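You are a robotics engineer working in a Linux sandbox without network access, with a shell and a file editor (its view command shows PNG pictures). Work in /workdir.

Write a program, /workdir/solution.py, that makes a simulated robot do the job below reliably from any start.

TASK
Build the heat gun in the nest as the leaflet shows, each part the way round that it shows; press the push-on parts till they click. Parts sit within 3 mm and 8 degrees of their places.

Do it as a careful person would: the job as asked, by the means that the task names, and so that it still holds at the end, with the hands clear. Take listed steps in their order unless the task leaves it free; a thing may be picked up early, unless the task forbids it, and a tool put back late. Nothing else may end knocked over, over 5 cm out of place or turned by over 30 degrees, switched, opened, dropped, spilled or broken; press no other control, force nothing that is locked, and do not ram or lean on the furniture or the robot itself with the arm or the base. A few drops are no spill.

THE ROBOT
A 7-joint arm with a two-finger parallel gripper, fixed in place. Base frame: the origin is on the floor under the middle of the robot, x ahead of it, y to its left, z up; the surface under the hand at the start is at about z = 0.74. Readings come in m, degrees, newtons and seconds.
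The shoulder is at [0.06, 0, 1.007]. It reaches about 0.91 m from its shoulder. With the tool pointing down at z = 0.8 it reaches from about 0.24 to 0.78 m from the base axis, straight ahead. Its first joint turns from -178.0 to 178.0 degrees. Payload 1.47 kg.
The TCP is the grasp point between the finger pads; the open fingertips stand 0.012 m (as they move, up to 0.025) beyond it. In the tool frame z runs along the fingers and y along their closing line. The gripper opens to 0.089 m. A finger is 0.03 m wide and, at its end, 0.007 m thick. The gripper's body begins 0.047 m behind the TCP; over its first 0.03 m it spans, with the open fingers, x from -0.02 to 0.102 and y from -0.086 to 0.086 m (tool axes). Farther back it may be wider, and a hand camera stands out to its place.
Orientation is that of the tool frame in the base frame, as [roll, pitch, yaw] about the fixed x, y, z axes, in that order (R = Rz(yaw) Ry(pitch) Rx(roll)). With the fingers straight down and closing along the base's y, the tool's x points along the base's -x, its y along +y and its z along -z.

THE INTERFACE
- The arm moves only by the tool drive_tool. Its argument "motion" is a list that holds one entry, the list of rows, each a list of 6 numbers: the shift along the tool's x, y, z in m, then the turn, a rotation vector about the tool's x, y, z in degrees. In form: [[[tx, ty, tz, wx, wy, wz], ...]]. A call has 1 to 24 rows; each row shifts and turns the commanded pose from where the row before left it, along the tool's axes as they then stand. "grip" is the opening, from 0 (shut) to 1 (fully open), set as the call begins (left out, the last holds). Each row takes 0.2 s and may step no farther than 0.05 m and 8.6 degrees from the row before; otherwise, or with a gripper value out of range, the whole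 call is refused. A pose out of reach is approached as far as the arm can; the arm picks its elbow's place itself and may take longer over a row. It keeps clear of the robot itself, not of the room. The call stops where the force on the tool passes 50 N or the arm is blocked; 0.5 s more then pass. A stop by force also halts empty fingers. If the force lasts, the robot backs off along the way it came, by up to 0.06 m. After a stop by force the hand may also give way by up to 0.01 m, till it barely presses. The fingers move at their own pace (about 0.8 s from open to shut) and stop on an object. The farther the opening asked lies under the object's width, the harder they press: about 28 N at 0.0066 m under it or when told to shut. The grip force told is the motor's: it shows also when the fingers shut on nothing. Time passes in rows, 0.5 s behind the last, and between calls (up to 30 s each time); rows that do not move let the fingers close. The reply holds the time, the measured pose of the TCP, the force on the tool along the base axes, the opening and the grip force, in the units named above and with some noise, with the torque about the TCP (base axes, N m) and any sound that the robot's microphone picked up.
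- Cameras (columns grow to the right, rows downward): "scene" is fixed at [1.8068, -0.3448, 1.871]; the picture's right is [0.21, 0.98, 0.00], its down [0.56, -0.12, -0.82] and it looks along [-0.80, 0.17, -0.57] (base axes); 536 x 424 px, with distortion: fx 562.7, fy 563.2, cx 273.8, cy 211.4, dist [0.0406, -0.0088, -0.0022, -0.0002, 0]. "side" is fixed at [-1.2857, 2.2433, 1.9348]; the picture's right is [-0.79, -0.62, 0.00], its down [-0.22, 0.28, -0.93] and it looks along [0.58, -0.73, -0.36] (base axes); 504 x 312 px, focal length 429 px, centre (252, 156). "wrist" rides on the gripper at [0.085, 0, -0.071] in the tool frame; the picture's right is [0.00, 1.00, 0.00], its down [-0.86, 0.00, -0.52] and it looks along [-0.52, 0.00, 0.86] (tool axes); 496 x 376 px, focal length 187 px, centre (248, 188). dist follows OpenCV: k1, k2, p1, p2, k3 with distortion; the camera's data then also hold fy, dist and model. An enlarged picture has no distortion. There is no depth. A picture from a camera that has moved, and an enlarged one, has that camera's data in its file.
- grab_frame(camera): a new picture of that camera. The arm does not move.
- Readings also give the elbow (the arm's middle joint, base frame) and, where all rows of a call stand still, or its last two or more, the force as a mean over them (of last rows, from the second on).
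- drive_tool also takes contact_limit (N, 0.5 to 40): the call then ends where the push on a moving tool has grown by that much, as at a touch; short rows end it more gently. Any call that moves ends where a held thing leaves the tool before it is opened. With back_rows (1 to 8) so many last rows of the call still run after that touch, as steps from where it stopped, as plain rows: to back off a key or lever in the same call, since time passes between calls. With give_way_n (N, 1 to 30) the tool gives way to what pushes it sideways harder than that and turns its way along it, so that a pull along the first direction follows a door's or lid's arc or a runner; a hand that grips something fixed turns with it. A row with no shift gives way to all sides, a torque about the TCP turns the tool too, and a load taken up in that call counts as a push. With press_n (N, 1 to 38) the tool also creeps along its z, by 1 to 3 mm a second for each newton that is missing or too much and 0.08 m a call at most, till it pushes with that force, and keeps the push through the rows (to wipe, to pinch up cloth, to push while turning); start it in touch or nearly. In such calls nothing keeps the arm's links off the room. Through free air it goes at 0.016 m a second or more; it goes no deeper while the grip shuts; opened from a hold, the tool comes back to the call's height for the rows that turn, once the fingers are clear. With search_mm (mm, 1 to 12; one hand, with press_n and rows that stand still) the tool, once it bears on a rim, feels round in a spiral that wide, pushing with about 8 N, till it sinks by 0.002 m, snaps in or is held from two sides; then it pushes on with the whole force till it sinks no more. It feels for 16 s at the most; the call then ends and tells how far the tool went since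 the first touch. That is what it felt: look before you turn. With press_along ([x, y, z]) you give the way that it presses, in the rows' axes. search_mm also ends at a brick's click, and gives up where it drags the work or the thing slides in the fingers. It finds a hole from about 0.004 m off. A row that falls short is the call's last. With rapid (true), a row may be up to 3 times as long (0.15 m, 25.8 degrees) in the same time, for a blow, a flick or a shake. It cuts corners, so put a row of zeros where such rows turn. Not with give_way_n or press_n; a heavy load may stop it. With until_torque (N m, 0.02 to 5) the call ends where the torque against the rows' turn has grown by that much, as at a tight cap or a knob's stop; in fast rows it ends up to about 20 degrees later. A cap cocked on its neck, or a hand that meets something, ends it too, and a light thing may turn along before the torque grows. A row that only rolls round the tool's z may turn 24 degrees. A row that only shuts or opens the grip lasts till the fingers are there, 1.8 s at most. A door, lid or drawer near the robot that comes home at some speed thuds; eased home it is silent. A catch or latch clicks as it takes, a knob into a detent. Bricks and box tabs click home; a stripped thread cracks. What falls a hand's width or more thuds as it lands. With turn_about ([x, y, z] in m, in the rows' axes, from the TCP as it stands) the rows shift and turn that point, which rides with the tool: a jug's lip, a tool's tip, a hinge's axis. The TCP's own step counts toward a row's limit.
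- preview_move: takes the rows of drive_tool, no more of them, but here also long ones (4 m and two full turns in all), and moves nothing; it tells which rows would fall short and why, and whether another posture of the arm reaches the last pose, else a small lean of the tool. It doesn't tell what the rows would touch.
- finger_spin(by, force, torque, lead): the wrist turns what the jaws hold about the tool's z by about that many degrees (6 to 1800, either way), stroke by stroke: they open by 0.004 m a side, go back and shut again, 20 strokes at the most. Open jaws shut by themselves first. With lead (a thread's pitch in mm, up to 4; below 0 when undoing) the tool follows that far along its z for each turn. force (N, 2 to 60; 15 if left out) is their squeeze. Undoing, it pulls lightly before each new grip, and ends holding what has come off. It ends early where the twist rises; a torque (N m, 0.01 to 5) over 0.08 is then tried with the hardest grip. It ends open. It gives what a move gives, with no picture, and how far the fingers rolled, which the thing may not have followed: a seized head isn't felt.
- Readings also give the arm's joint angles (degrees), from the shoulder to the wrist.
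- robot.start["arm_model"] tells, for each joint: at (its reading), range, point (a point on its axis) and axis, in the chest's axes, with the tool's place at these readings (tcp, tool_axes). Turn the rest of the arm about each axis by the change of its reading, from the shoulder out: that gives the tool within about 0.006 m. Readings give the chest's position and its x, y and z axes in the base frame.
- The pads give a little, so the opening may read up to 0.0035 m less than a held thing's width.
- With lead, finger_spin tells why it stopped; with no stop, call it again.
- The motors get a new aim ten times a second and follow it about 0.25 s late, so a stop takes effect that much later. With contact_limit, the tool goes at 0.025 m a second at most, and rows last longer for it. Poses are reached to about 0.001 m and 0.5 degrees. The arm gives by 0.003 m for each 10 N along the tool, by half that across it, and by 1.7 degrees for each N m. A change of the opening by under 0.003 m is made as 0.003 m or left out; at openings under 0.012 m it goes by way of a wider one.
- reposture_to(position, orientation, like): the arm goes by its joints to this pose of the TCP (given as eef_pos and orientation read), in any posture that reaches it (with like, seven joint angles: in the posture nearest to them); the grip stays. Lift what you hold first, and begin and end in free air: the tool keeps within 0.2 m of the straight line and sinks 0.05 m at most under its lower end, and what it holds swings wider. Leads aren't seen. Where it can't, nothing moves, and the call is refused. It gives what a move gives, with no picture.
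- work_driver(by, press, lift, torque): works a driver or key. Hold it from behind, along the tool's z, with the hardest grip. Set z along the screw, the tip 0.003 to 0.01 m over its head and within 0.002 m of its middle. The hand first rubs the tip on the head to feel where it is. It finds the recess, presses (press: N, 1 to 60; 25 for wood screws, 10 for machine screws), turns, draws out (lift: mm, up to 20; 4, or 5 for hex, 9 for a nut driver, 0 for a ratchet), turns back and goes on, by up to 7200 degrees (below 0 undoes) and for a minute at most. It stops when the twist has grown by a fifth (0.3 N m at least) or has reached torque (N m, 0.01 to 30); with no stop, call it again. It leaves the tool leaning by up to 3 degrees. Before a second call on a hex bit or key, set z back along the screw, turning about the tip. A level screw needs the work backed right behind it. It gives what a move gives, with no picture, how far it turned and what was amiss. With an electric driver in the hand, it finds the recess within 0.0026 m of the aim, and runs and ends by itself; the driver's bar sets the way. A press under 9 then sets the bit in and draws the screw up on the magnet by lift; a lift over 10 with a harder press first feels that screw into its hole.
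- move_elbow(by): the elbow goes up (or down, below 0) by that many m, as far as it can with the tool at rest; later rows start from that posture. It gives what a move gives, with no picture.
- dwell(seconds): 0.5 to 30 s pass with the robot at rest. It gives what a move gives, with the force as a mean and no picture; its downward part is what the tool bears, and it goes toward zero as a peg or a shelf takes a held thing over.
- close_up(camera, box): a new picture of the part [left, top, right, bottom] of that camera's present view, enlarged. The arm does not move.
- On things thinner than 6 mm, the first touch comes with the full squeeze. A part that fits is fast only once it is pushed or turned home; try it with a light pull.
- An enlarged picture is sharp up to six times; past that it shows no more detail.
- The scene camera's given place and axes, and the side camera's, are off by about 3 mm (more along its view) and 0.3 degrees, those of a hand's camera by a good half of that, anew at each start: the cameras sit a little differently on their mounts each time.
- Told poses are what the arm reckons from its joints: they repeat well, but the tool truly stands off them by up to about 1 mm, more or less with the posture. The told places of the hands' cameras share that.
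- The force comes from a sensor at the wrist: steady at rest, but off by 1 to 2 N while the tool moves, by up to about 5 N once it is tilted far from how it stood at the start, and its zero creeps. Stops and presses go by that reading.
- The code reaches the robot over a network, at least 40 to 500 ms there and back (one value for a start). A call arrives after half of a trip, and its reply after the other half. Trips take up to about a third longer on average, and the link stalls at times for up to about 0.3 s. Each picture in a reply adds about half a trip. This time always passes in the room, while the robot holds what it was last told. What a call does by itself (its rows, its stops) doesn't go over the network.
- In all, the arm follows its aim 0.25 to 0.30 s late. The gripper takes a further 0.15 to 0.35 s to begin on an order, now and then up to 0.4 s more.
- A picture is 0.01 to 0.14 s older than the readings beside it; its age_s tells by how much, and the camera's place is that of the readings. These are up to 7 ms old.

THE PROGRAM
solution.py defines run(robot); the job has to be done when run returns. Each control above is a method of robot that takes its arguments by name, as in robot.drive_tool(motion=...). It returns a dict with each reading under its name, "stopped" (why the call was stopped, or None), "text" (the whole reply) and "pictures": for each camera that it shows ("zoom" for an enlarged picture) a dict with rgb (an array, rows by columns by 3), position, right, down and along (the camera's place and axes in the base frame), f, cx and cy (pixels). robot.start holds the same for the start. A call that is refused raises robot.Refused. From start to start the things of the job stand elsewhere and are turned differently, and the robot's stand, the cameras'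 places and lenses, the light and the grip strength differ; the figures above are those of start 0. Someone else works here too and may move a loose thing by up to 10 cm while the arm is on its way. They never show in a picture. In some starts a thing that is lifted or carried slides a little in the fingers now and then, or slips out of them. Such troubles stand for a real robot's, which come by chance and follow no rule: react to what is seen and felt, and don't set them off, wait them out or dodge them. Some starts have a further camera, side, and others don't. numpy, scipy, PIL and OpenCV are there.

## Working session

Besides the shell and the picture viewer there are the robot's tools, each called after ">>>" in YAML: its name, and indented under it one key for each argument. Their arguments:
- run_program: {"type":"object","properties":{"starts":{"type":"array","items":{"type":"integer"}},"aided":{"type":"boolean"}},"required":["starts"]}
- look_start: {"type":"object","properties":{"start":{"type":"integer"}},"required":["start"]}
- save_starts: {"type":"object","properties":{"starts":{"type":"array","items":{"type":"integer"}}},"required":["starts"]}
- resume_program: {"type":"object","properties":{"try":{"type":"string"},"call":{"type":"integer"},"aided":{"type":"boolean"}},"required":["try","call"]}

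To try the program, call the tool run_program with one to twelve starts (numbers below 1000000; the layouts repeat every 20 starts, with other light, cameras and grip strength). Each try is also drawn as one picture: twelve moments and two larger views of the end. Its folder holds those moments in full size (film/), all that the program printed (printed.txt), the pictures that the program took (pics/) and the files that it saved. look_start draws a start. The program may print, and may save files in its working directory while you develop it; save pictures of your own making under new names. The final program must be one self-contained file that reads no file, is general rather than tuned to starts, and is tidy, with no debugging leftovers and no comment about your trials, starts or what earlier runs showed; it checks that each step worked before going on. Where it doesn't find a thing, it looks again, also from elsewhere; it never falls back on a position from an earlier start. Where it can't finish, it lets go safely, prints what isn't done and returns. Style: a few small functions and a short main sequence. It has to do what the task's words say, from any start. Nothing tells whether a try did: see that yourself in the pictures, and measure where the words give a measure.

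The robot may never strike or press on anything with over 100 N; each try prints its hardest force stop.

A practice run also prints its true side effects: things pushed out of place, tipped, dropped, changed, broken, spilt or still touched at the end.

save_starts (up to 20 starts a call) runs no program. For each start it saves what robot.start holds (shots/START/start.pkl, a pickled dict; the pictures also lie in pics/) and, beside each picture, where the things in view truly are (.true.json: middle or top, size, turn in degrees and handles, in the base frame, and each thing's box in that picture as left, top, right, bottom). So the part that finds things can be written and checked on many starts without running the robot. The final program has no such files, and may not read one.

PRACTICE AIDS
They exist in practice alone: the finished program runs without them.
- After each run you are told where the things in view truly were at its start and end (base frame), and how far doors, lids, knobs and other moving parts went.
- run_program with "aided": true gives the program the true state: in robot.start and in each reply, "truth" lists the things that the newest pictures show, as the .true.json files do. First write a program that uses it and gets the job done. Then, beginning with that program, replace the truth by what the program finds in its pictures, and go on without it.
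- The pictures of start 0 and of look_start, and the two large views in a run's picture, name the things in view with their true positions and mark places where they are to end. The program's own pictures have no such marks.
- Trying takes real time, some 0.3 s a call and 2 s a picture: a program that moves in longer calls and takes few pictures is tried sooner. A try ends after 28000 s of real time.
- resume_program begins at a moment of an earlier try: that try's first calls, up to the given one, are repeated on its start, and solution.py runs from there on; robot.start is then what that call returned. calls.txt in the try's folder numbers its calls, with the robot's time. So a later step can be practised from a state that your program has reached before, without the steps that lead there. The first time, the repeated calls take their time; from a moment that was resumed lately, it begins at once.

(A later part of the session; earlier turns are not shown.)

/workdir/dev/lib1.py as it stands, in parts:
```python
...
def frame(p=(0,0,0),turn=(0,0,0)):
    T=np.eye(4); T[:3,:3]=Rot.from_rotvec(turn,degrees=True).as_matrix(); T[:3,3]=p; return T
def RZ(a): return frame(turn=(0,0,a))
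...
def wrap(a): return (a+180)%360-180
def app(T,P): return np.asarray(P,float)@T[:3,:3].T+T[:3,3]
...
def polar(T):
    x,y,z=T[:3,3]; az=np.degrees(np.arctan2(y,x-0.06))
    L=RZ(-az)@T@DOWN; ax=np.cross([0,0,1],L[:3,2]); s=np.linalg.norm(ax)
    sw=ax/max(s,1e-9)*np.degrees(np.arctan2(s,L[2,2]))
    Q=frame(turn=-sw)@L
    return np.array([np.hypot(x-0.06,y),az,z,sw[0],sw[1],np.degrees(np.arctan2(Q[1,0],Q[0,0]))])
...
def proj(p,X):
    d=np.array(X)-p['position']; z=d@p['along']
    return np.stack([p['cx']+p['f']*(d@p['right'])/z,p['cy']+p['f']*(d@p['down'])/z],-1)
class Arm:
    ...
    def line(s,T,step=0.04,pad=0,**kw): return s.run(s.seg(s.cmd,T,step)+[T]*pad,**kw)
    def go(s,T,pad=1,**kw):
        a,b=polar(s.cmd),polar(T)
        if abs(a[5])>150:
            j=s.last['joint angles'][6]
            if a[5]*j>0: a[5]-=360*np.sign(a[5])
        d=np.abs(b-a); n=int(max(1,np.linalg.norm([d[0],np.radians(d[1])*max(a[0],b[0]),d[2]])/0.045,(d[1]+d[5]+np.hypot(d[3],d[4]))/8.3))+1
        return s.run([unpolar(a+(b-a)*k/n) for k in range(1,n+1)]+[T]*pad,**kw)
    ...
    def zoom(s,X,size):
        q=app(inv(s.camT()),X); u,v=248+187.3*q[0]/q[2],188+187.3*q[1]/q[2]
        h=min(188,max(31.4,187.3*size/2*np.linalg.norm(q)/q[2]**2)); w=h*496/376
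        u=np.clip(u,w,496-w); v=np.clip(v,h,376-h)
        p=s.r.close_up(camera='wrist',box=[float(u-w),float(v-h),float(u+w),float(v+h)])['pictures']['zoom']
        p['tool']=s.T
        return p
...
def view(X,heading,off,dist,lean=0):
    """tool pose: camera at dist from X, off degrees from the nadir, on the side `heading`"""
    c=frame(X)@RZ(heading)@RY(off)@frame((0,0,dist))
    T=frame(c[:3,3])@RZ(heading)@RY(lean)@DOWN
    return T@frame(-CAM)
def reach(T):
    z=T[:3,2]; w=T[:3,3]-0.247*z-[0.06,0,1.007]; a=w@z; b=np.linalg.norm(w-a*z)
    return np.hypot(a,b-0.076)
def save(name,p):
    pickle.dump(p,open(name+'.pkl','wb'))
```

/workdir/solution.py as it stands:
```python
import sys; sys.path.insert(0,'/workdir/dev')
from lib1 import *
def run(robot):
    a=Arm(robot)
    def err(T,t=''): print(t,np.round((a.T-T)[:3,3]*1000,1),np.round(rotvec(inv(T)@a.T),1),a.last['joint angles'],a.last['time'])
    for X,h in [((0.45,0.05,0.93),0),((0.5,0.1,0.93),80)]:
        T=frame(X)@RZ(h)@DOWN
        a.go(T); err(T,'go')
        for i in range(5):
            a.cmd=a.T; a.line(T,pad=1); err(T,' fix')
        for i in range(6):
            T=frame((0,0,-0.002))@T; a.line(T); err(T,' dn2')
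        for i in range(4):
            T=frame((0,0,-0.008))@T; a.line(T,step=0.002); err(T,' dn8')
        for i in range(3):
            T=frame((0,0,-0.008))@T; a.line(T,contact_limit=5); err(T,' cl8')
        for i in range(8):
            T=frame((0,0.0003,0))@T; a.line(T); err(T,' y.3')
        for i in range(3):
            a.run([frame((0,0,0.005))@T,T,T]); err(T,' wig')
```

```bash
cd /workdir
cat > dev/e5.py <<'E'
import sys; sys.path.insert(0,'/workdir/dev')
from lib1 import *
def run(robot):
    a=Arm(robot)
    import os; os.makedirs('/workdir/ph15b',exist_ok=True)
    def shots(name,pts,centre,views,size):
        az=np.degrees(np.arctan2(centre[1],centre[0]-0.06))
        for k,(h,off,d) in enumerate(views):
            T=view(centre,h,off,d)
            if abs(wrap(h-az))>165: T=view(centre,h+np.sign(wrap(h-az))*-25,off,d)
            if reach(T)>0.64 or polar(T)[0]<0.2: print('skip',name,h); continue
            a.cmd=a.T; a.go(T,pad=2)
            for j,X in enumerate(pts): save(f'/workdir/ph15b/{name}{j}_{k}',a.zoom(np.array(X),size))
    L=frame((0.37,-0.13,0.77))@RZ(-93)
    V=[(0,0,0.2),(-3,38,0.2),(87,38,0.2),(-93,38,0.2),(150,38,0.2)]
    for n,pts in [('lr',[(-0.065,0.07,0)]),('lm',[(0,0.07,0)]),('lf',[(0.065,0.07,0)]),('h1',[(0,0.02,0)]),('h2',[(-0.012,-0.028,0)]),('h3',[(-0.022,-0.073,0)])]:
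        P=app(L,pts); shots(n,P,P[0],V,0.075)
    a.line(frame((0,0,0.06))@a.cmd)
    V=[(0,0,0.22),(0,35,0.22),(90,35,0.22),(-90,35,0.22),(160,35,0.22)]
    for n,X in [('n1',(0.525,0.025,0.77)),('n2',(0.525,0.145,0.77)),('n3',(0.365,0.125,0.77))]: shots(n,[X],X,V,0.1)
    a.line(frame((0,0,0.06))@a.cmd)
    V=[(0,0,0.22),(0,35,0.22),(90,35,0.22),(-90,35,0.22),(180,35,0.22)]
    for n,X in [('u1',(0.525,0.365,0.765)),('u2',(0.525,0.465,0.765)),('u3',(0.6,0.405,0.765)),('u4',(0.665,0.39,0.765))]: shots(n,[X],X,V,0.11)
    a.line(frame((0,0,0.06))@a.cmd)
    for g in [1,0.6,0.3,0.1,0]:
        a.line(a.cmd,grip=g,pad=3)
        save(f'/workdir/ph15b/fing{g}_0',a.zoom(app(a.T,(0,0,0.005)),0.11 if g>.5 else 0.06)); print(g,a.last['finger_gap'])
E
cp dev/e5.py solution.py
```

```text
(no output)
```

>>> run_program:
  starts: [15]

```text
start 15: the program ran to its end; ended at 327 s after 151 calls; force stops 0; side effects: none; picture: runs/009_start15/film.png
truly, at the start (base frame, m): lower housing half middle [0.37, -0.13, 0.758], turned -93.0 degrees; air grille middle [0.555, -0.334, 0.774], turned 12.0 degrees; vane ring middle [0.563, -0.377, 0.774], turned 9.0 degrees; heater cartridge middle [0.616, -0.305, 0.772], turned 5.0 degrees; fan motor middle [0.343, -0.266, 0.767], turned -7.0 degrees; ceramic cutout middle [0.599, 0.228, 0.754], turned 179.0 degrees; trigger switch middle [0.33, 0.31, 0.754], turned -125.0 degrees; speed board middle [0.475, 0.606, 0.754], turned 124.0 degrees; block capacitor middle [0.27, 0.413, 0.754], turned -151.0 degrees; mains inlet middle [0.377, 0.391, 0.755], turned 164.0 degrees; trigger middle [0.421, 0.518, 0.751], turned -115.0 degrees; fan wheel middle [0.611, 0.082, 0.748], turned 76.0 degrees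; upper housing half middle [0.595, 0.421, 0.759], turned 86.0 degrees; heat shield middle [0.542, -0.268, 0.778], turned -79.0 degrees; spot nozzle middle [0.651, -0.136, 0.755], turned 109.0 degrees; grip pad middle [0.435, -0.367, 0.745], turned -111.0 degrees
truly, at the end (base frame, m): lower housing half middle [0.37, -0.13, 0.758], turned -93.0 degrees; air grille middle [0.555, -0.334, 0.774], turned 12.0 degrees; vane ring middle [0.563, -0.377, 0.774], turned 9.0 degrees; heater cartridge middle [0.616, -0.305, 0.772], turned 5.0 degrees; fan motor middle [0.343, -0.266, 0.767], turned -7.0 degrees; ceramic cutout middle [0.599, 0.228, 0.754], turned 179.0 degrees; trigger switch middle [0.33, 0.31, 0.754], turned -125.0 degrees; speed board middle [0.475, 0.606, 0.754], turned 124.0 degrees; block capacitor middle [0.27, 0.413, 0.754], turned -151.0 degrees; mains inlet middle [0.377, 0.391, 0.755], turned 164.0 degrees; trigger middle [0.421, 0.518, 0.751], turned -115.0 degrees; fan wheel middle [0.611, 0.082, 0.748], turned 76.0 degrees; upper housing half middle [0.595, 0.421, 0.759], turned 86.0 degrees; heat shield middle [0.542, -0.268, 0.778], turned -79.0 degrees; spot nozzle middle [0.651, -0.136, 0.755], turned 109.0 degrees; grip pad middle [0.435, -0.367, 0.745], turned -111.0 degrees
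skip h3 0
skip u3 0
skip u4 0
skip u4 90
1 0.0888
0.6 0.0529
0.3 0.0269
0.1 0.0081
0 0.0
```

```bash
cd /workdir; cat > dev/core.py <<'E'
import cv2
import numpy as np
from scipy.spatial import ConvexHull
from scipy.spatial.transform import Rotation
np.set_printoptions(precision=2,suppress=True,linewidth=170)
inv, norm = np.linalg.inv, np.linalg.norm


def pose(x=0, y=0, z=0, rx=0, ry=0, rz=0):
    """A 4x4 pose from a shift and a rotation vector."""
    T = np.eye(4)
    T[:3, :3] = Rotation.from_rotvec([rx, ry, rz], degrees=True).as_matrix()
    T[:3, 3] = x, y, z
    return T


def unpose(T):
    return np.r_[T[:3, 3], Rotation.from_matrix(T[:3, :3]).as_rotvec(degrees=True)]


def apply(T, points):
    return np.asarray(points, float) @ T[:3, :3].T + T[:3, 3]


def unit(v):
    return v / (norm(v, axis=-1, keepdims=True) + 1e-12)


def prism(outline, z0, z1):
    return np.array([(x, y, z) for x, y in outline for z in (z0, z1)], float)


def box(x0, x1, y0, y1, z0, z1, bevel=0):
    """Corner points of a box whose top edges are bevelled."""
    def ring(b):
        return [(x, y) for x in (x0 + b, x1 - b) for y in (y0 + b, y1 - b)]
    return np.r_[prism(ring(0), z0, z1 - bevel), prism(ring(bevel), z1, z1)]


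def lathe(*profile, at=(0, 0), sides=32):
    """Points of a round solid from (radius, z) pairs."""
    a = np.linspace(0, 2 * np.pi, sides, endpoint=False)
    return np.concatenate([np.c_[at[0] + r * np.cos(a), at[1] + r * np.sin(a), 0 * a + z] for r, z in profile])


class Shape:
    """A union of coloured convex solids, with points along all their edges."""

    def __init__(self, *solids, step=1.5):
        self.solids, planes, edges = solids, [], []
        for _, points in solids:
            hull = ConvexHull(points)
            planes.append(np.unique(hull.equations.round(5), axis=0))
            n = hull.equations[:, :3]
            for i, k in np.argwhere(hull.neighbors > np.arange(len(n))[:, None]):
                j = hull.neighbors[i, k]
                if n[i] @ n[j] < 0.9999:
                    a, b = points[np.delete(hull.simplices[i], k)]
                    count = max(1, int(norm(b - a) / step))
                    edges += [np.r_[a + (b - a) * (m + 0.5) / count, unit(b - a), n[i], n[j]] for m in range(count)]
        self.first = np.cumsum([0] + [len(p) for p in planes[:-1]])
        self.planes = np.concatenate(planes)
        self.edges = np.array(edges).reshape(-1, 4, 3)
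        self.corners = np.concatenate([p for _, p in solids])

    def hides(self, points, eye):
        """Which points this shape hides from the eye."""
        gap = points @ self.planes[:, :3].T + self.planes[:, 3] + 0.03
        rate = unit(eye - points) @ self.planes[:, :3].T + 1e-9
        t = -gap / rate
        enter = np.maximum.reduceat(np.where(rate < 0, t, 0), self.first, axis=1)
        leave = np.minimum.reduceat(np.where(rate > 0, t, 1e9), self.first, axis=1)
        return (enter < leave).any(axis=1)

    def outline(self, eye):
        """Points and directions of the silhouettes and creases that show from the eye."""
        p, t, n1, n2 = self.edges.transpose(1, 0, 2)
        ray = unit(eye - p)
        a, b = (ray * n1).sum(1) > 0, (ray * n2).sum(1) > 0
        keep = ((a != b) | (a & ((n1 * n2).sum(1) < 0.87))) & (np.abs((ray * t).sum(1)) < 0.95)
        p, t = p[keep], t[keep]
        keep = ~self.hides(p, eye)
        return p[keep], t[keep]


class View:
    """A picture with its camera's pose."""

    def __init__(self, pic):
        self.rgb = pic["rgb"]
        self.f, self.centre = pic["f"], np.array([pic["cx"], pic["cy"]]) - 0.5
        self.told = np.eye(4)
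        self.told[:3] = np.array([pic["right"], pic["down"], pic["along"], np.array(pic["position"]) * 1000]).T
        self.told = pose(*unpose(self.told))
        self.camera = self.told
        image = cv2.GaussianBlur(np.log(self.rgb.astype(np.float32) + 25), (0, 0), 1.0)
        self.gx, self.gy = (cv2.Sobel(image, cv2.CV_32F, i, 1 - i, scale=1 / 8) for i in (1, 0))
        self.grain = float(np.median(norm(self.gx[::4, ::4], axis=2))) + 0.001

    def project(self, points):
        q = apply(inv(self.camera), points)
        return self.f * q[..., :2] / q[..., 2:] + self.centre

    def inside(self, uv, margin=3):
        return ((uv > margin) & (uv < np.array(self.rgb.shape[1::-1]) - margin)).all(-1)

    def strength(self, uv, normal):
        """How strong an edge with this normal is at each pixel position, 0 to 1."""
        uv = uv.astype(np.float32)
        gx, gy = (cv2.remap(g, uv, None, cv2.INTER_LINEAR) for g in (self.gx, self.gy))
        nx, ny = normal[:, 0, None, None], normal[:, 1, None, None]
        return np.maximum(norm(gx * nx + gy * ny, axis=2) - norm(gx * ny - gy * nx, axis=2), 0)


def edge_match(view, shape, T, reach, others=()):
    """For the model's visible edge points: camera-frame points, picture normals, offsets to the edges seen, weights."""
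    eye = view.camera[:3, 3]
    p, t = shape.outline(apply(inv(T), eye))
    p, t = apply(T, p), t @ T[:3, :3].T
    keep = view.inside(view.project(p))
    for other, U in others:
        keep[keep] = ~other.hides(apply(inv(U), p[keep]), apply(inv(U), eye))
    p, t = p[keep], t[keep]
    if not len(p):
        return p, np.zeros((0, 2)), np.zeros(0), np.zeros(0)
    uv = view.project(p)
    normal = unit(view.project(p + 0.1 * t) - uv)[:, ::-1] * [1, -1]
    q = apply(inv(view.camera), p)
    sigma = max(0.8, reach * view.f / np.median(q[:, 2]))
    s = np.arange(-int(2.5 * sigma) - 2, int(2.5 * sigma) + 3.0)
    g = view.strength(uv[:, None] + s[:, None] * normal[:, None], normal)
    left, mid, right = g[:, :-2], g[:, 1:-1], g[:, 2:]
    peak = (mid > left) & (mid >= right)
    at = s[1:-1] + np.where(peak, 0.5 * (right - left) / np.maximum(2 * mid - left - right, 1e-9), 0)
    w = peak * mid ** 2 / (mid ** 2 + (4 * view.grain) ** 2) * (mid / (mid + 0.03)) ** 0.5 * np.exp(-0.5 * (at / sigma) ** 2)
    total = w.sum(1)
    return q, normal, (w * at).sum(1) / (total + 1e-9), total / (total + 0.15)


def fit(shape, T, views, free=(1, 1, 0, 0, 0, 1), axes=None, reaches=(2, 1.4, 1, .7, .5, .35, .25, .2, .15, .15), others=(), mount=None):
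    axes = np.eye(3) if axes is None else axes[:3, :3]
    sigma = np.r_[np.array(free, float) * 5, np.zeros(6) if mount is None else [2, 2, 2, .2, .2, .2]] + 1e-5
    moved = np.zeros(12)
    for reach in reaches:
        H, b, count, weight = np.diag(sigma ** -2), -moved * sigma ** -2, 0, 0
        for view in views:
            if mount is not None:
                view.camera = view.told @ mount
            q, normal, offset, w = edge_match(view, shape, T, reach, others)
            C = view.camera[:3, :3]
            g = np.c_[normal, -(normal * q[:, :2]).sum(1) / q[:, 2]]
            lever = apply(view.camera, q) - T[:3, 3]
            J = np.c_[g @ C.T @ axes, np.radians(np.cross(lever, g @ C.T)) @ axes, -g, -np.radians(np.cross(q, g))]
            Jw = J.T * w / (0.3 + reach) ** 2
            H, b = H + Jw @ J, b + Jw @ (offset * q[:, 2] / view.f)
            count, weight = count + len(w), weight + w.sum()
        d = np.linalg.solve(H, b)
        moved += d
        T = pose(*(T[:3, 3] + axes @ d[:3]), *(axes @ d[3:6])) @ pose(rx=0) @ pose(0, 0, 0, *unpose(T)[3:])
        if mount is not None:
            mount = mount @ pose(*d[6:])
    return T, weight / max(count, 1), mount
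E
cat > dev/dv.py <<'E'
from core import *
import pickle,glob
def load(pat,mount=np.eye(4)):
    vs=[]
    for f in sorted(glob.glob('/workdir/'+pat)):
        p=pickle.load(open(f,'rb')); v=View(p); v.camera=v.told@mount; v.name=f
        if 'tool' in p: v.tool=p['tool'].copy(); v.tool[:3,3]*=1000
        vs.append(v)
    return vs
def draw(v,items,sc=1,others=()):
    im=cv2.resize(np.ascontiguousarray(v.rgb[...,::-1]),None,fx=sc,fy=sc,interpolation=cv2.INTER_CUBIC)
    for s,T in items:
        q,n,o,w=edge_match(v,s,T,0.15,others)
        for u,ww in zip(v.project(apply(v.camera,q)),w):
            cv2.circle(im,tuple((((u+.5)*sc-.5)*16).astype(int)),12,(255,255,0) if ww>.4 else (255,0,255),-1,cv2.LINE_AA,4)
    return im
def grid(ims,n,out='/workdir/v/a.png'):
    ims=list(ims); ims+=[ims[0]*0]*(-len(ims)%n)
    cv2.imwrite(out,np.vstack([np.hstack(ims[i:i+n]) for i in range(0,len(ims),n)]))
def rect(v,T,x0,x1,y0,y1,z,res=8,gamma=1,g=5):
    X,Y=np.meshgrid(x0+(np.arange(int((x1-x0)*res))+.5)/res,y1-(np.arange(int((y1-y0)*res))+.5)/res)
    uv=v.project(apply(T,np.stack([X,Y,0*X+z],-1))).astype(np.float32)
    im=cv2.remap(np.ascontiguousarray(v.rgb[...,::-1]),uv,None,cv2.INTER_CUBIC)
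    im=(255*(im/255.)**gamma).astype('uint8')
    if g:
        for x in range(int(np.ceil(x0/g))*g,int(x1)+1,g):
            for y in range(int(np.ceil(y0/g))*g,int(y1)+1,g):
                cv2.circle(im,(int((x-x0)*res),int((y1-y)*res)),2 if x%10==0 and y%10==0 else 1,(255,0,255),-1)
            if x%10==0: cv2.putText(im,str(x),(int((x-x0)*res)-8,12),0,.42,(255,255,255),1,cv2.LINE_AA)
        for y in range(int(np.ceil(y0/10))*10,int(y1)+1,10): cv2.putText(im,str(y),(0,int((y1-y)*res)+4),0,.42,(255,255,255),1,cv2.LINE_AA)
    return im
E
cat > dev/t1.py <<'E'
from dv import *
vs=load('ph15/*.pkl')
M=np.array([unpose(inv(v.tool)@v.told) for v in vs]); print(M.mean(0).round(3).tolist(),M.std(0)); print(pose(*M.mean(0)).round(4).tolist())
sw=Shape(('g',box(-8,8,-13,13,0,28,1)))
cap=Shape(('g',box(-13,13,-6,6,0,28,1)))
inl=Shape(('g',box(-12,12,-8.5,8.5,0,30,1)))
ims=[]
for s,n,T in [(sw,'trigger_switch',pose(330,310,740,rz=-125)),(cap,'block_capacitor',pose(270,413,740,rz=-151)),(inl,'mains_inlet',pose(377,391,740,rz=164))]:
    vs=load(f'ph15/{n}_?.pkl')
    T,sc,m=fit(s,T,vs,mount=np.eye(4),reaches=(3,3,2,2,1,1,.5,.5,.3,.3,.2,.2,.15,.15))
    print(n,unpose(T),sc,unpose(m))
    ims+=[draw(v,[(s,T)])[:,60:436] for v in vs]
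grid(ims,5)
E
cd dev; python3 t1.py
```

```text
[85.061, 0.087, -71.933, -24.411, -24.382, 87.51] [0.26 0.29 0.23 0.05 0.04 0.05]
[[0.0012, -0.8559, -0.5171, 85.061], [1.0, 0.001, 0.0006, 0.087], [0.0, -0.5171, 0.8559, -71.933], [0.0, 0.0, 0.0, 1.0]]
trigger_switch [ 330.52  309.2   740.      0.      0.   -125.52] 0.7023376671985792 [-0.08  0.48  2.21  0.2  -0.05  0.04]
block_capacitor [ 269.95  412.13  740.      0.     -0.   -151.03] 0.7643614181064005 [-0.23  0.1   2.49  0.1  -0.01  0.15]
mains_inlet [376.72 390.05 740.     0.    -0.   163.73] 0.6960654860878206 [ 0.02  0.14  2.61  0.14 -0.09 -0.08]
```

View /workdir/v/a.png

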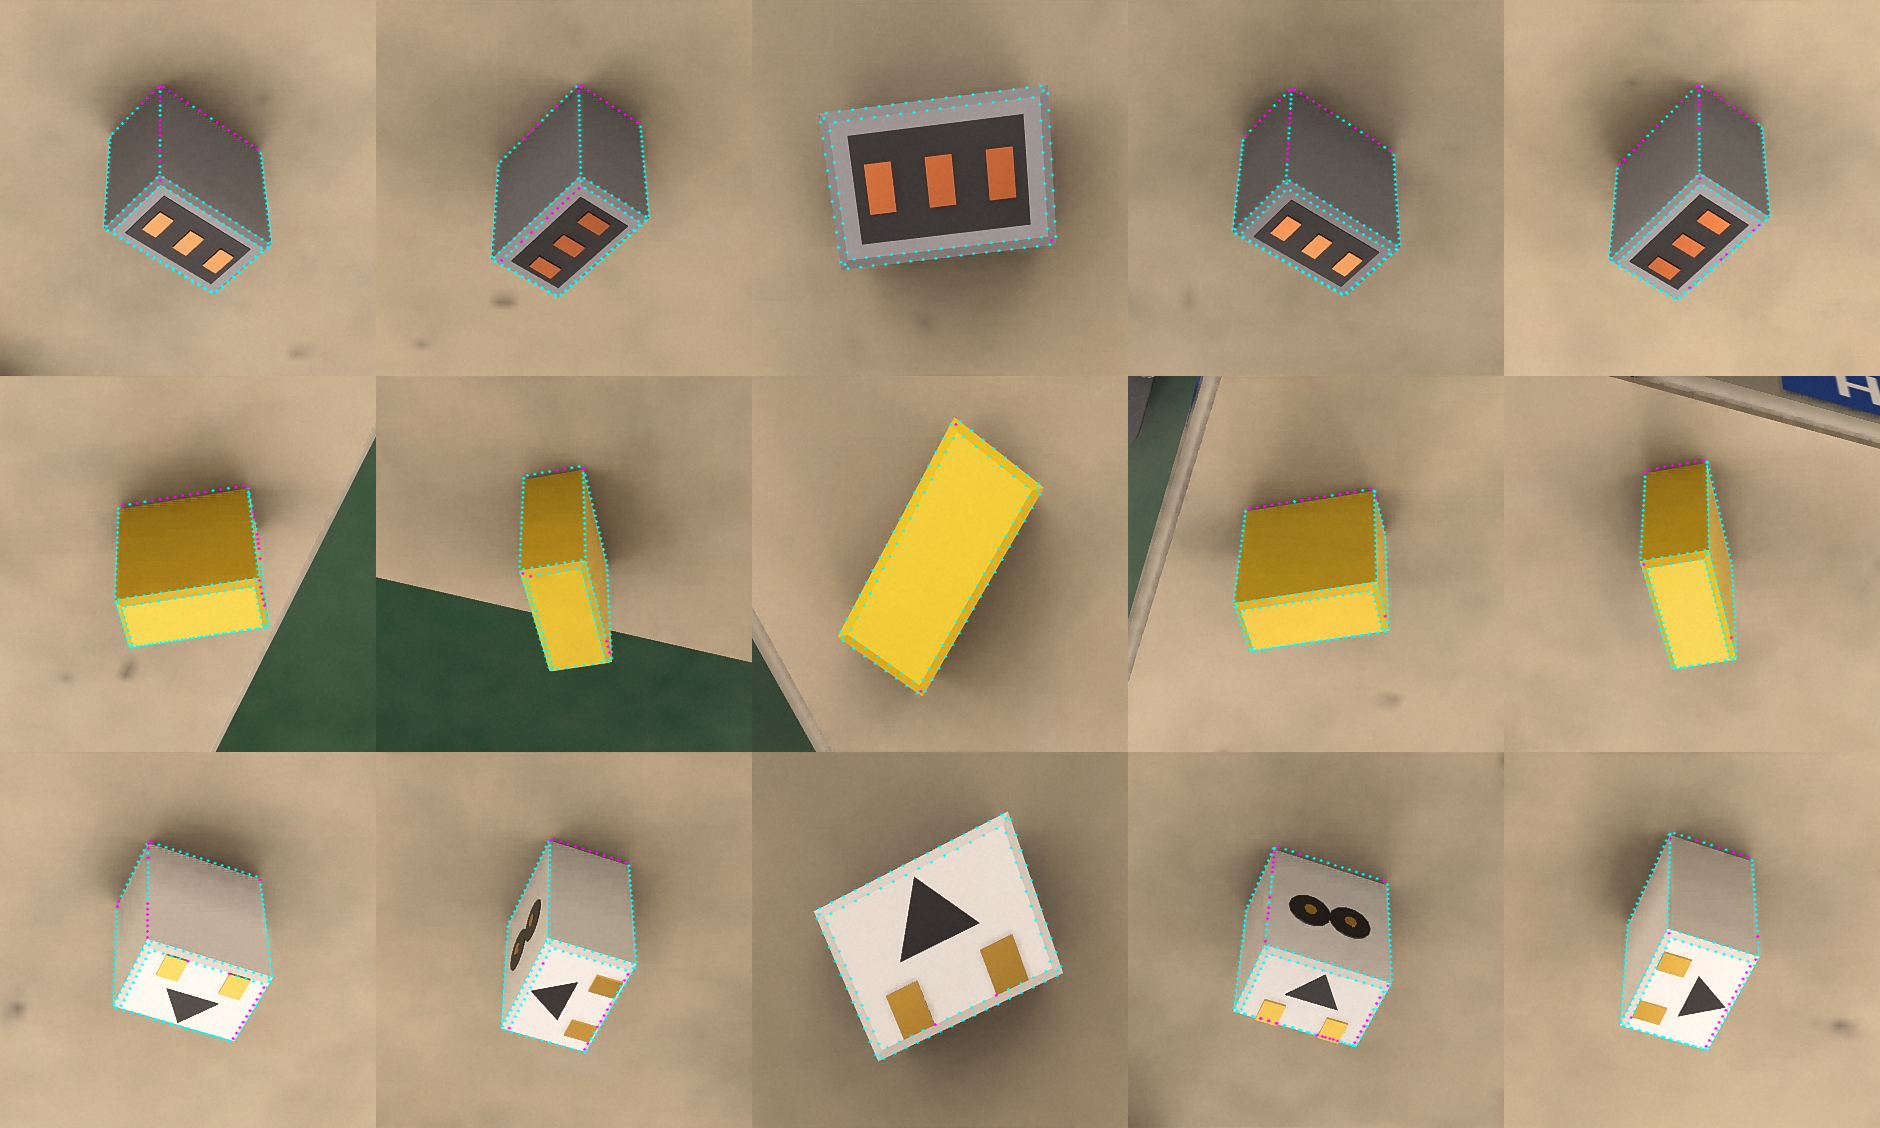

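```bash
cd /workdir/dev; cat > t2.py <<'E'
from dv import *
M15=pose(-.1,.22,2.43,.14,-.05,.04)
L=pose(370,-130.8,768,rz=-93)@pose(0,70)
ims=[]
for n,x in [('lr',-65),('lm',0),('lf',65)]:
    vs=load(f'ph15b/{n}0_?.pkl',M15)
    ims.append([rect(v,L,x-37,x+37,-36,36,0,res=8,gamma=.6) for v in (vs[0],vs[1])])
grid([r[k] for k in range(2) for r in ims],3)
E
python3 t2.py
```

```text
(no output)
```

View /workdir/v/a.png

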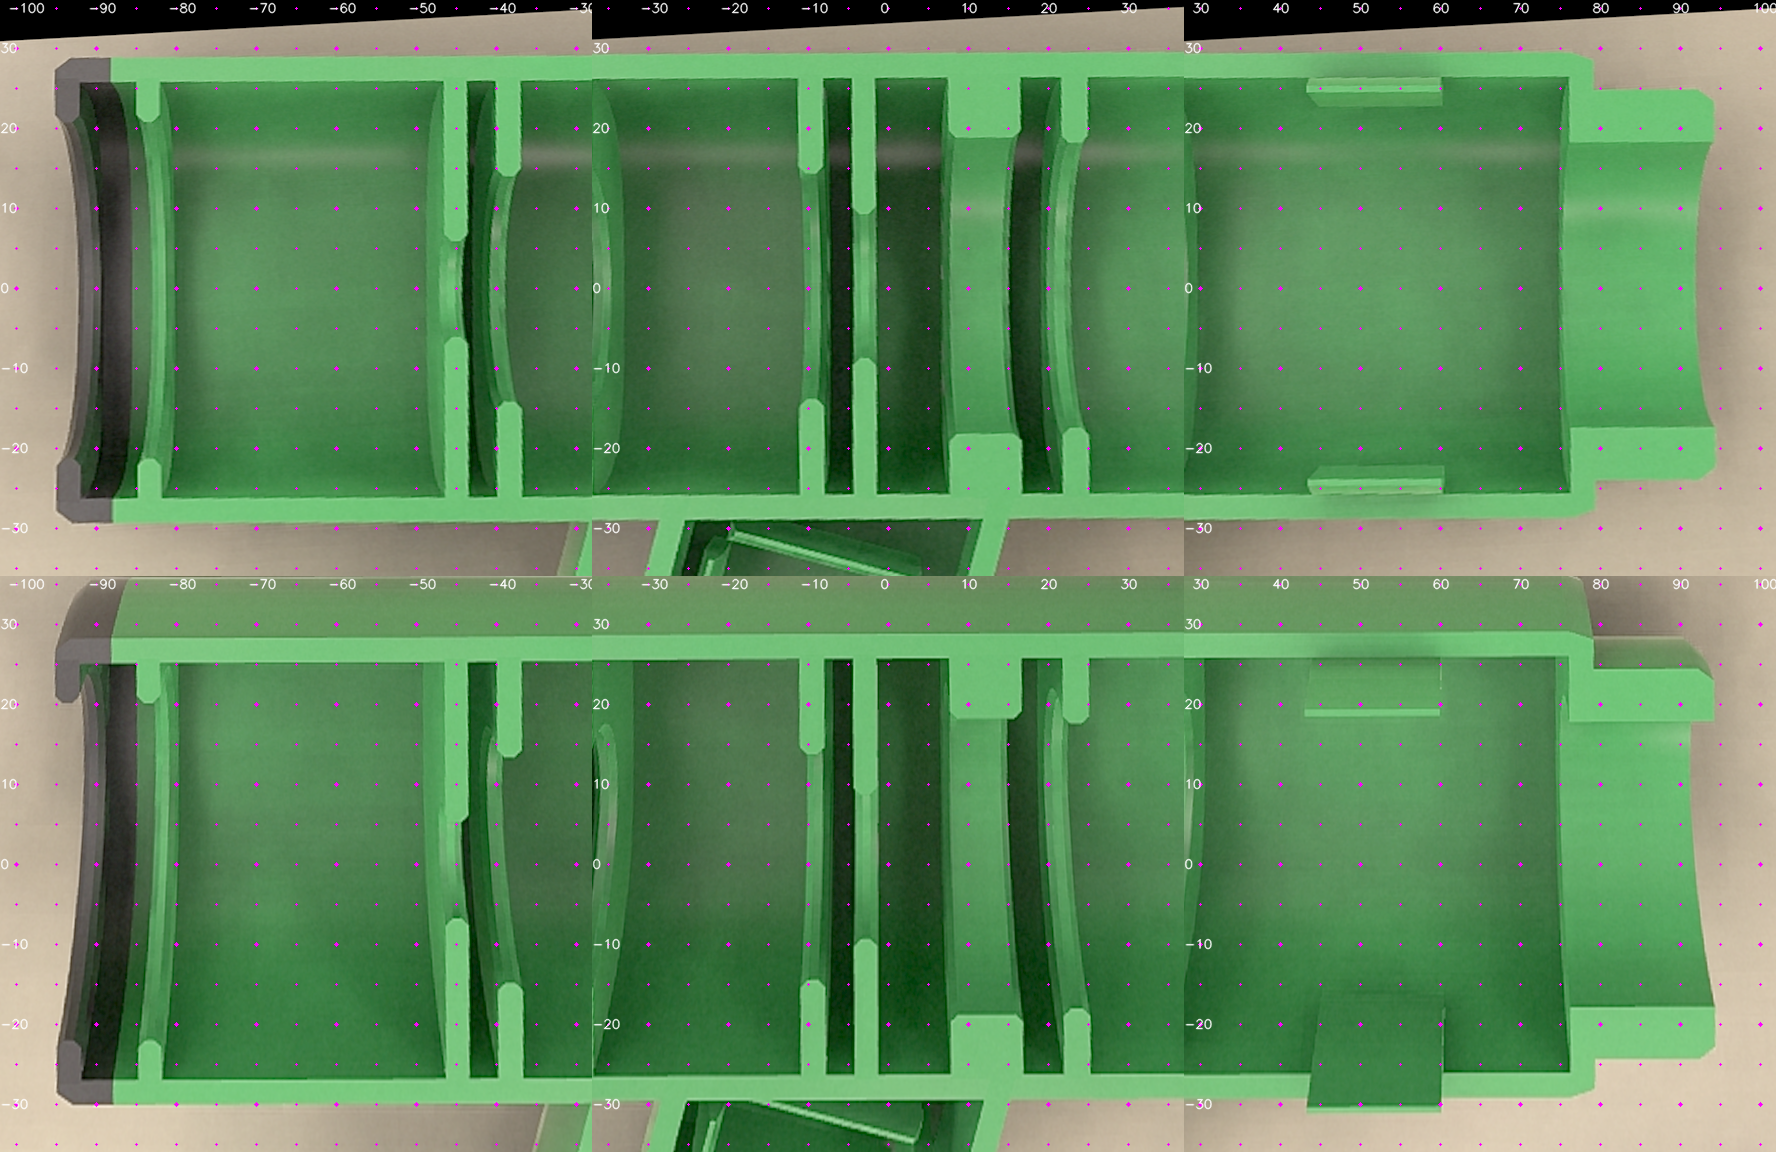

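```bash
cd /workdir/dev; cat > t2.py <<'E'
from dv import *
M15=pose(-.1,.22,2.43,.14,-.05,.04)
L=pose(370,-130.8,769,rz=-93)@pose(0,70,rz=0.2)@pose(-95,0.05)
H=L@pose(95,0,rz=-14)
ims=[]
for n,y in [('h1',-52),('h2',-100),('h3',-146)]:
    vs=load(f'ph15b/{n}0_?.pkl',M15)
    if n=='h3': vs=[vs[0]]+vs
    ims.append([rect(v,H,-32,32,y-32,y+32,0,res=9,gamma=.55) for v in (vs[0],vs[2],vs[1])])
grid([r[k] for r in ims for k in range(3) ],3)
E
python3 t2.py
```

```text
(no output)
```

View /workdir/v/a.png

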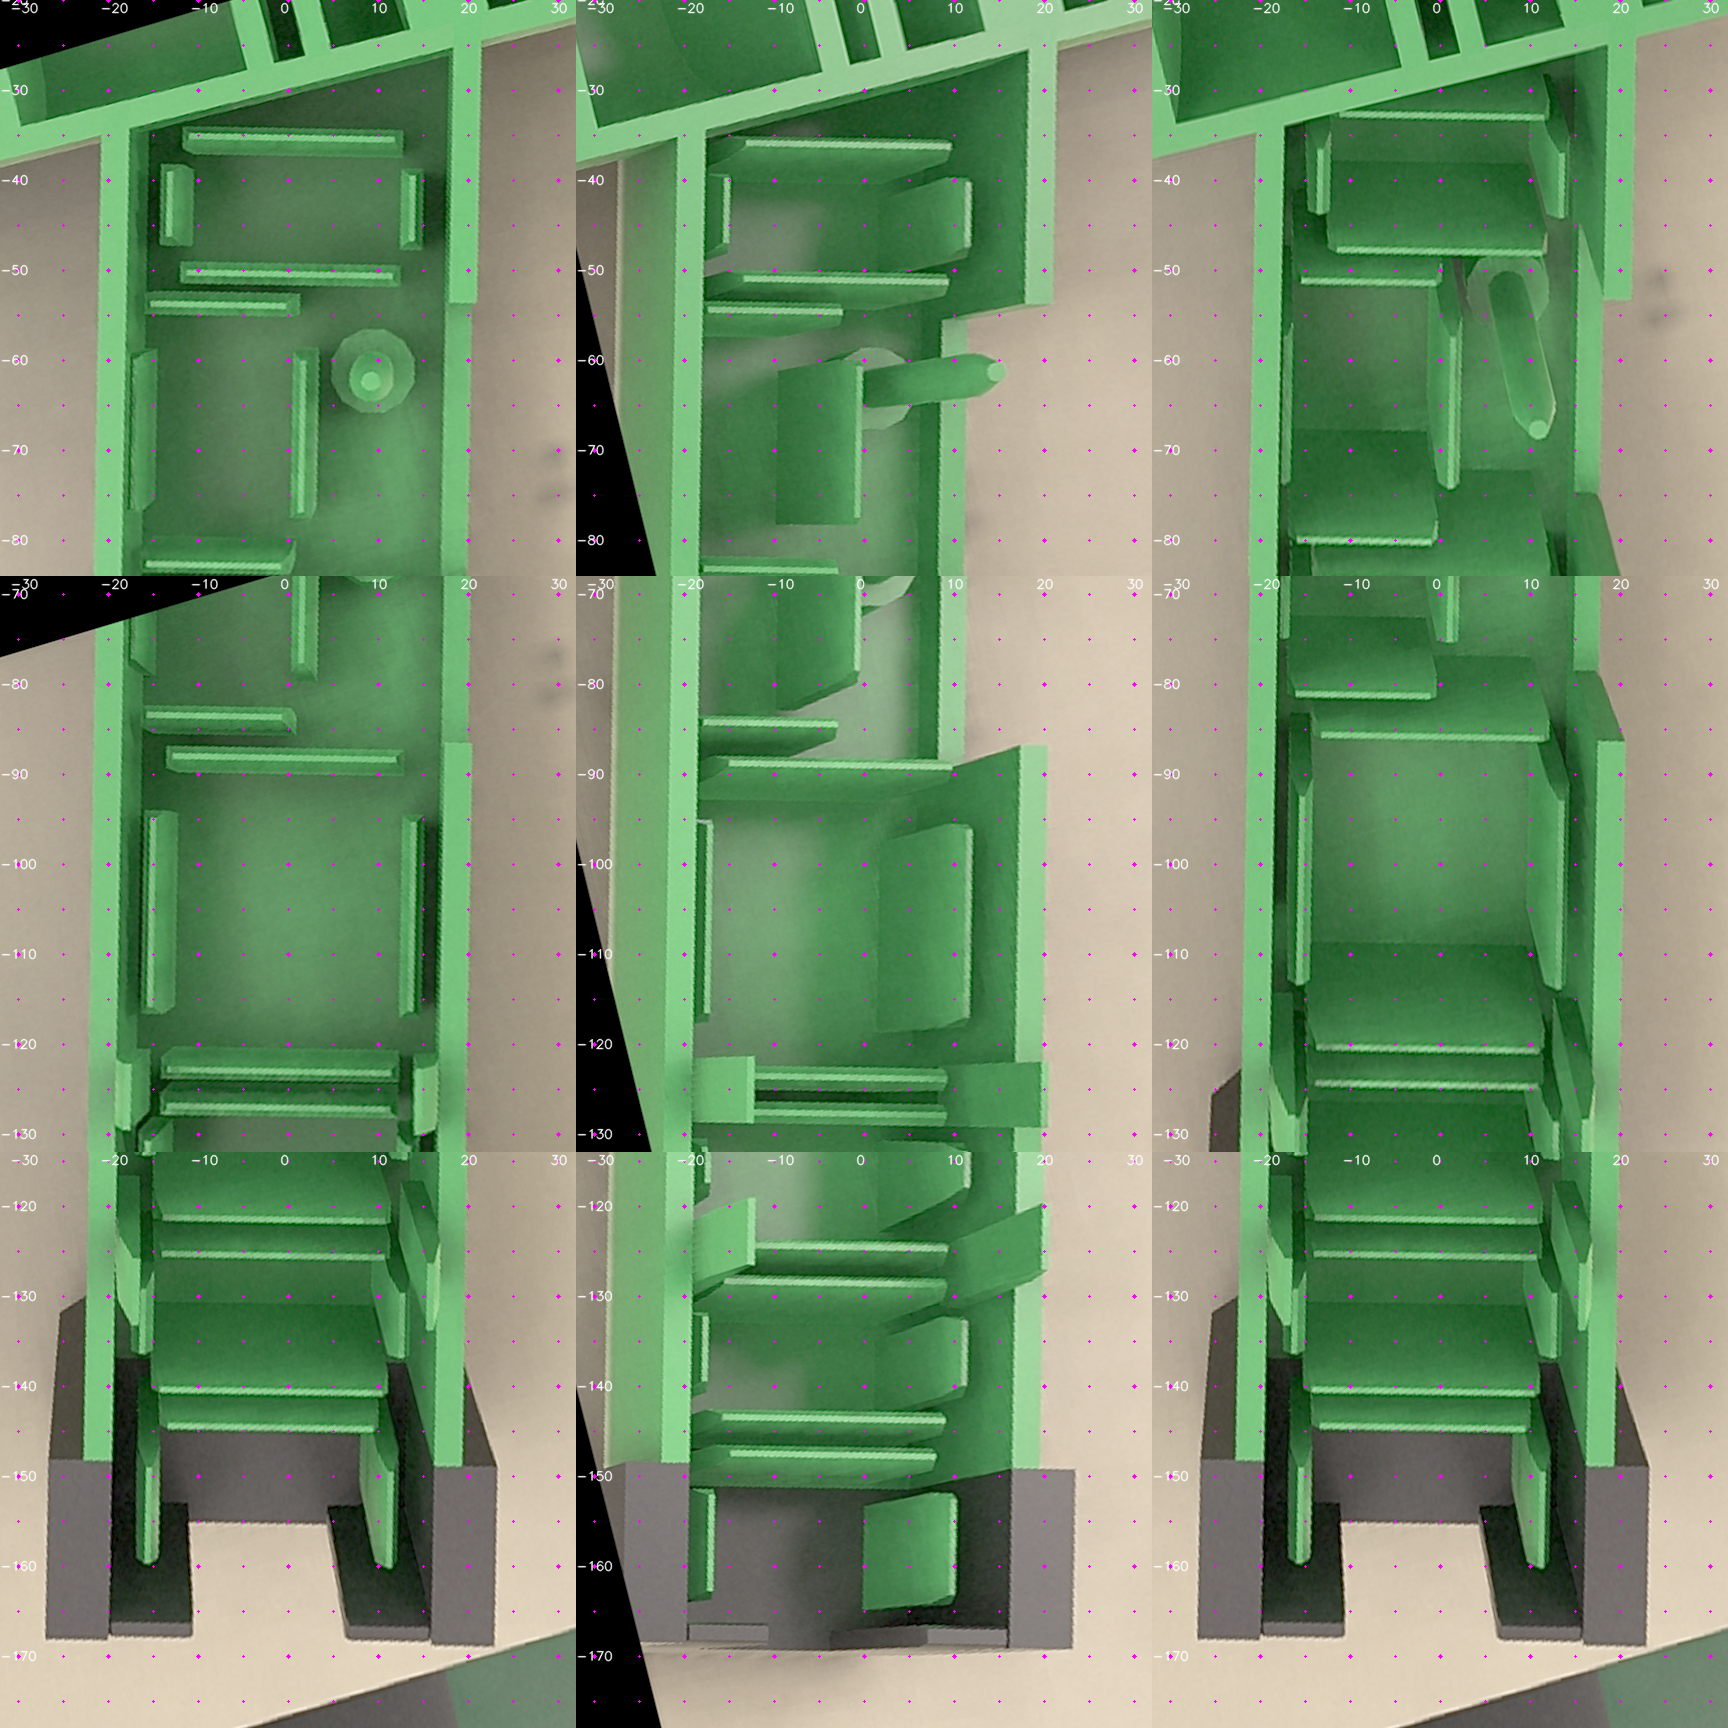

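```bash
cd /workdir/dev
cat > t2.py <<'E'
from dv import *
M15=pose(-.1,.22,2.43,.14,-.05,.04)
N=pose(528,170,740,rz=-90)
ims=[]
for n,x,y in [('n2',25,0),('n1',140,0),('n3',50,-160)]:
    vs=load(f'ph15b/{n}0_?.pkl',M15)
    ims.append([rect(v,N,x-50,x+50,y-50,y+50,z,res=5.5,gamma=.7,g=10) for v,z in ((vs[0],40),(vs[2],40))])
grid([r[k]  for k in range(2) for r in ims],3)
E
python3 t2.py
```

```text
(no output)
```

View /workdir/v/a.png

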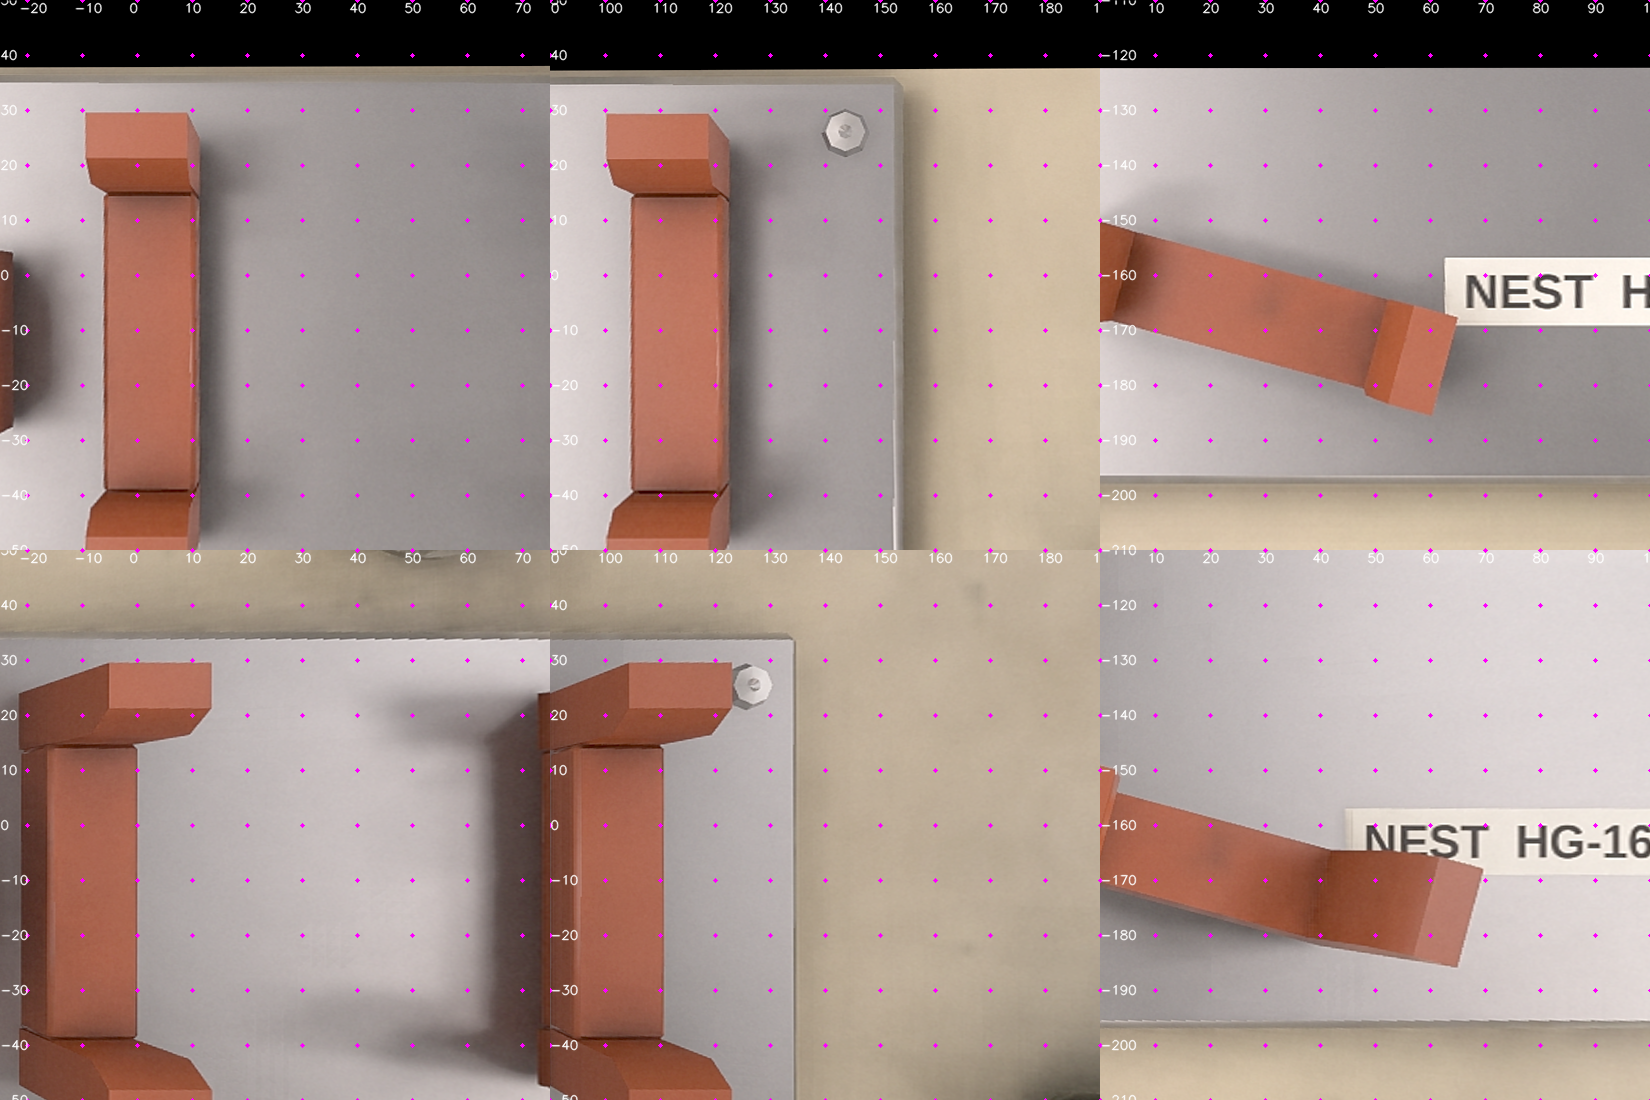

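```bash
cd /workdir/dev; cat > t2.py <<'E'
from dv import *
M15=pose(-.1,.22,2.43,.14,-.05,.04)
U=pose(595,420.2,740,rz=86)@pose(-95,70)
H=U@pose(96,0,rz=-15)
ims=[]
for n,T,x,y,z in [('u1',U,40,0,29),('u2',U,140,0,29),('u3',H,0,-85,21)]:
    vs=load(f'ph15b/{n}0_?.pkl',M15)
    ims.append([rect(v,T,x-50,x+50,y-45,y+45,z,res=5.5,gamma=.7,g=10) for v in (vs[0],vs[-1] if n!='u1' else vs[3])])
grid([r[k]  for k in range(2) for r in ims],3)
ims=[]
for n,T,z in [('trigger_switch',pose(330.5,309.2,740,rz=-125.5),28),('mains_inlet',pose(376.7,390.05,740,rz=163.7),30),('ceramic_cutout',pose(599,227.2,740,rz=179),28),('trigger',pose(421,517.2,740,rz=-115),23),('speed_board',pose(475,605.2,740,rz=124),29),('fan_wheel',pose(611,81.2,740),16)]:
    vs=load(f'ph15/{n}_?.pkl',M15); v=max(vs,key=lambda v:abs(unit(v.camera[:3,3]-T[:3,3])[2]))
    ims.append(rect(v,T,-22,22,-22,22,z,res=10,g=5))
grid(ims,3,'/workdir/v/b.png')
E
python3 t2.py
```

```text
(no output)
```

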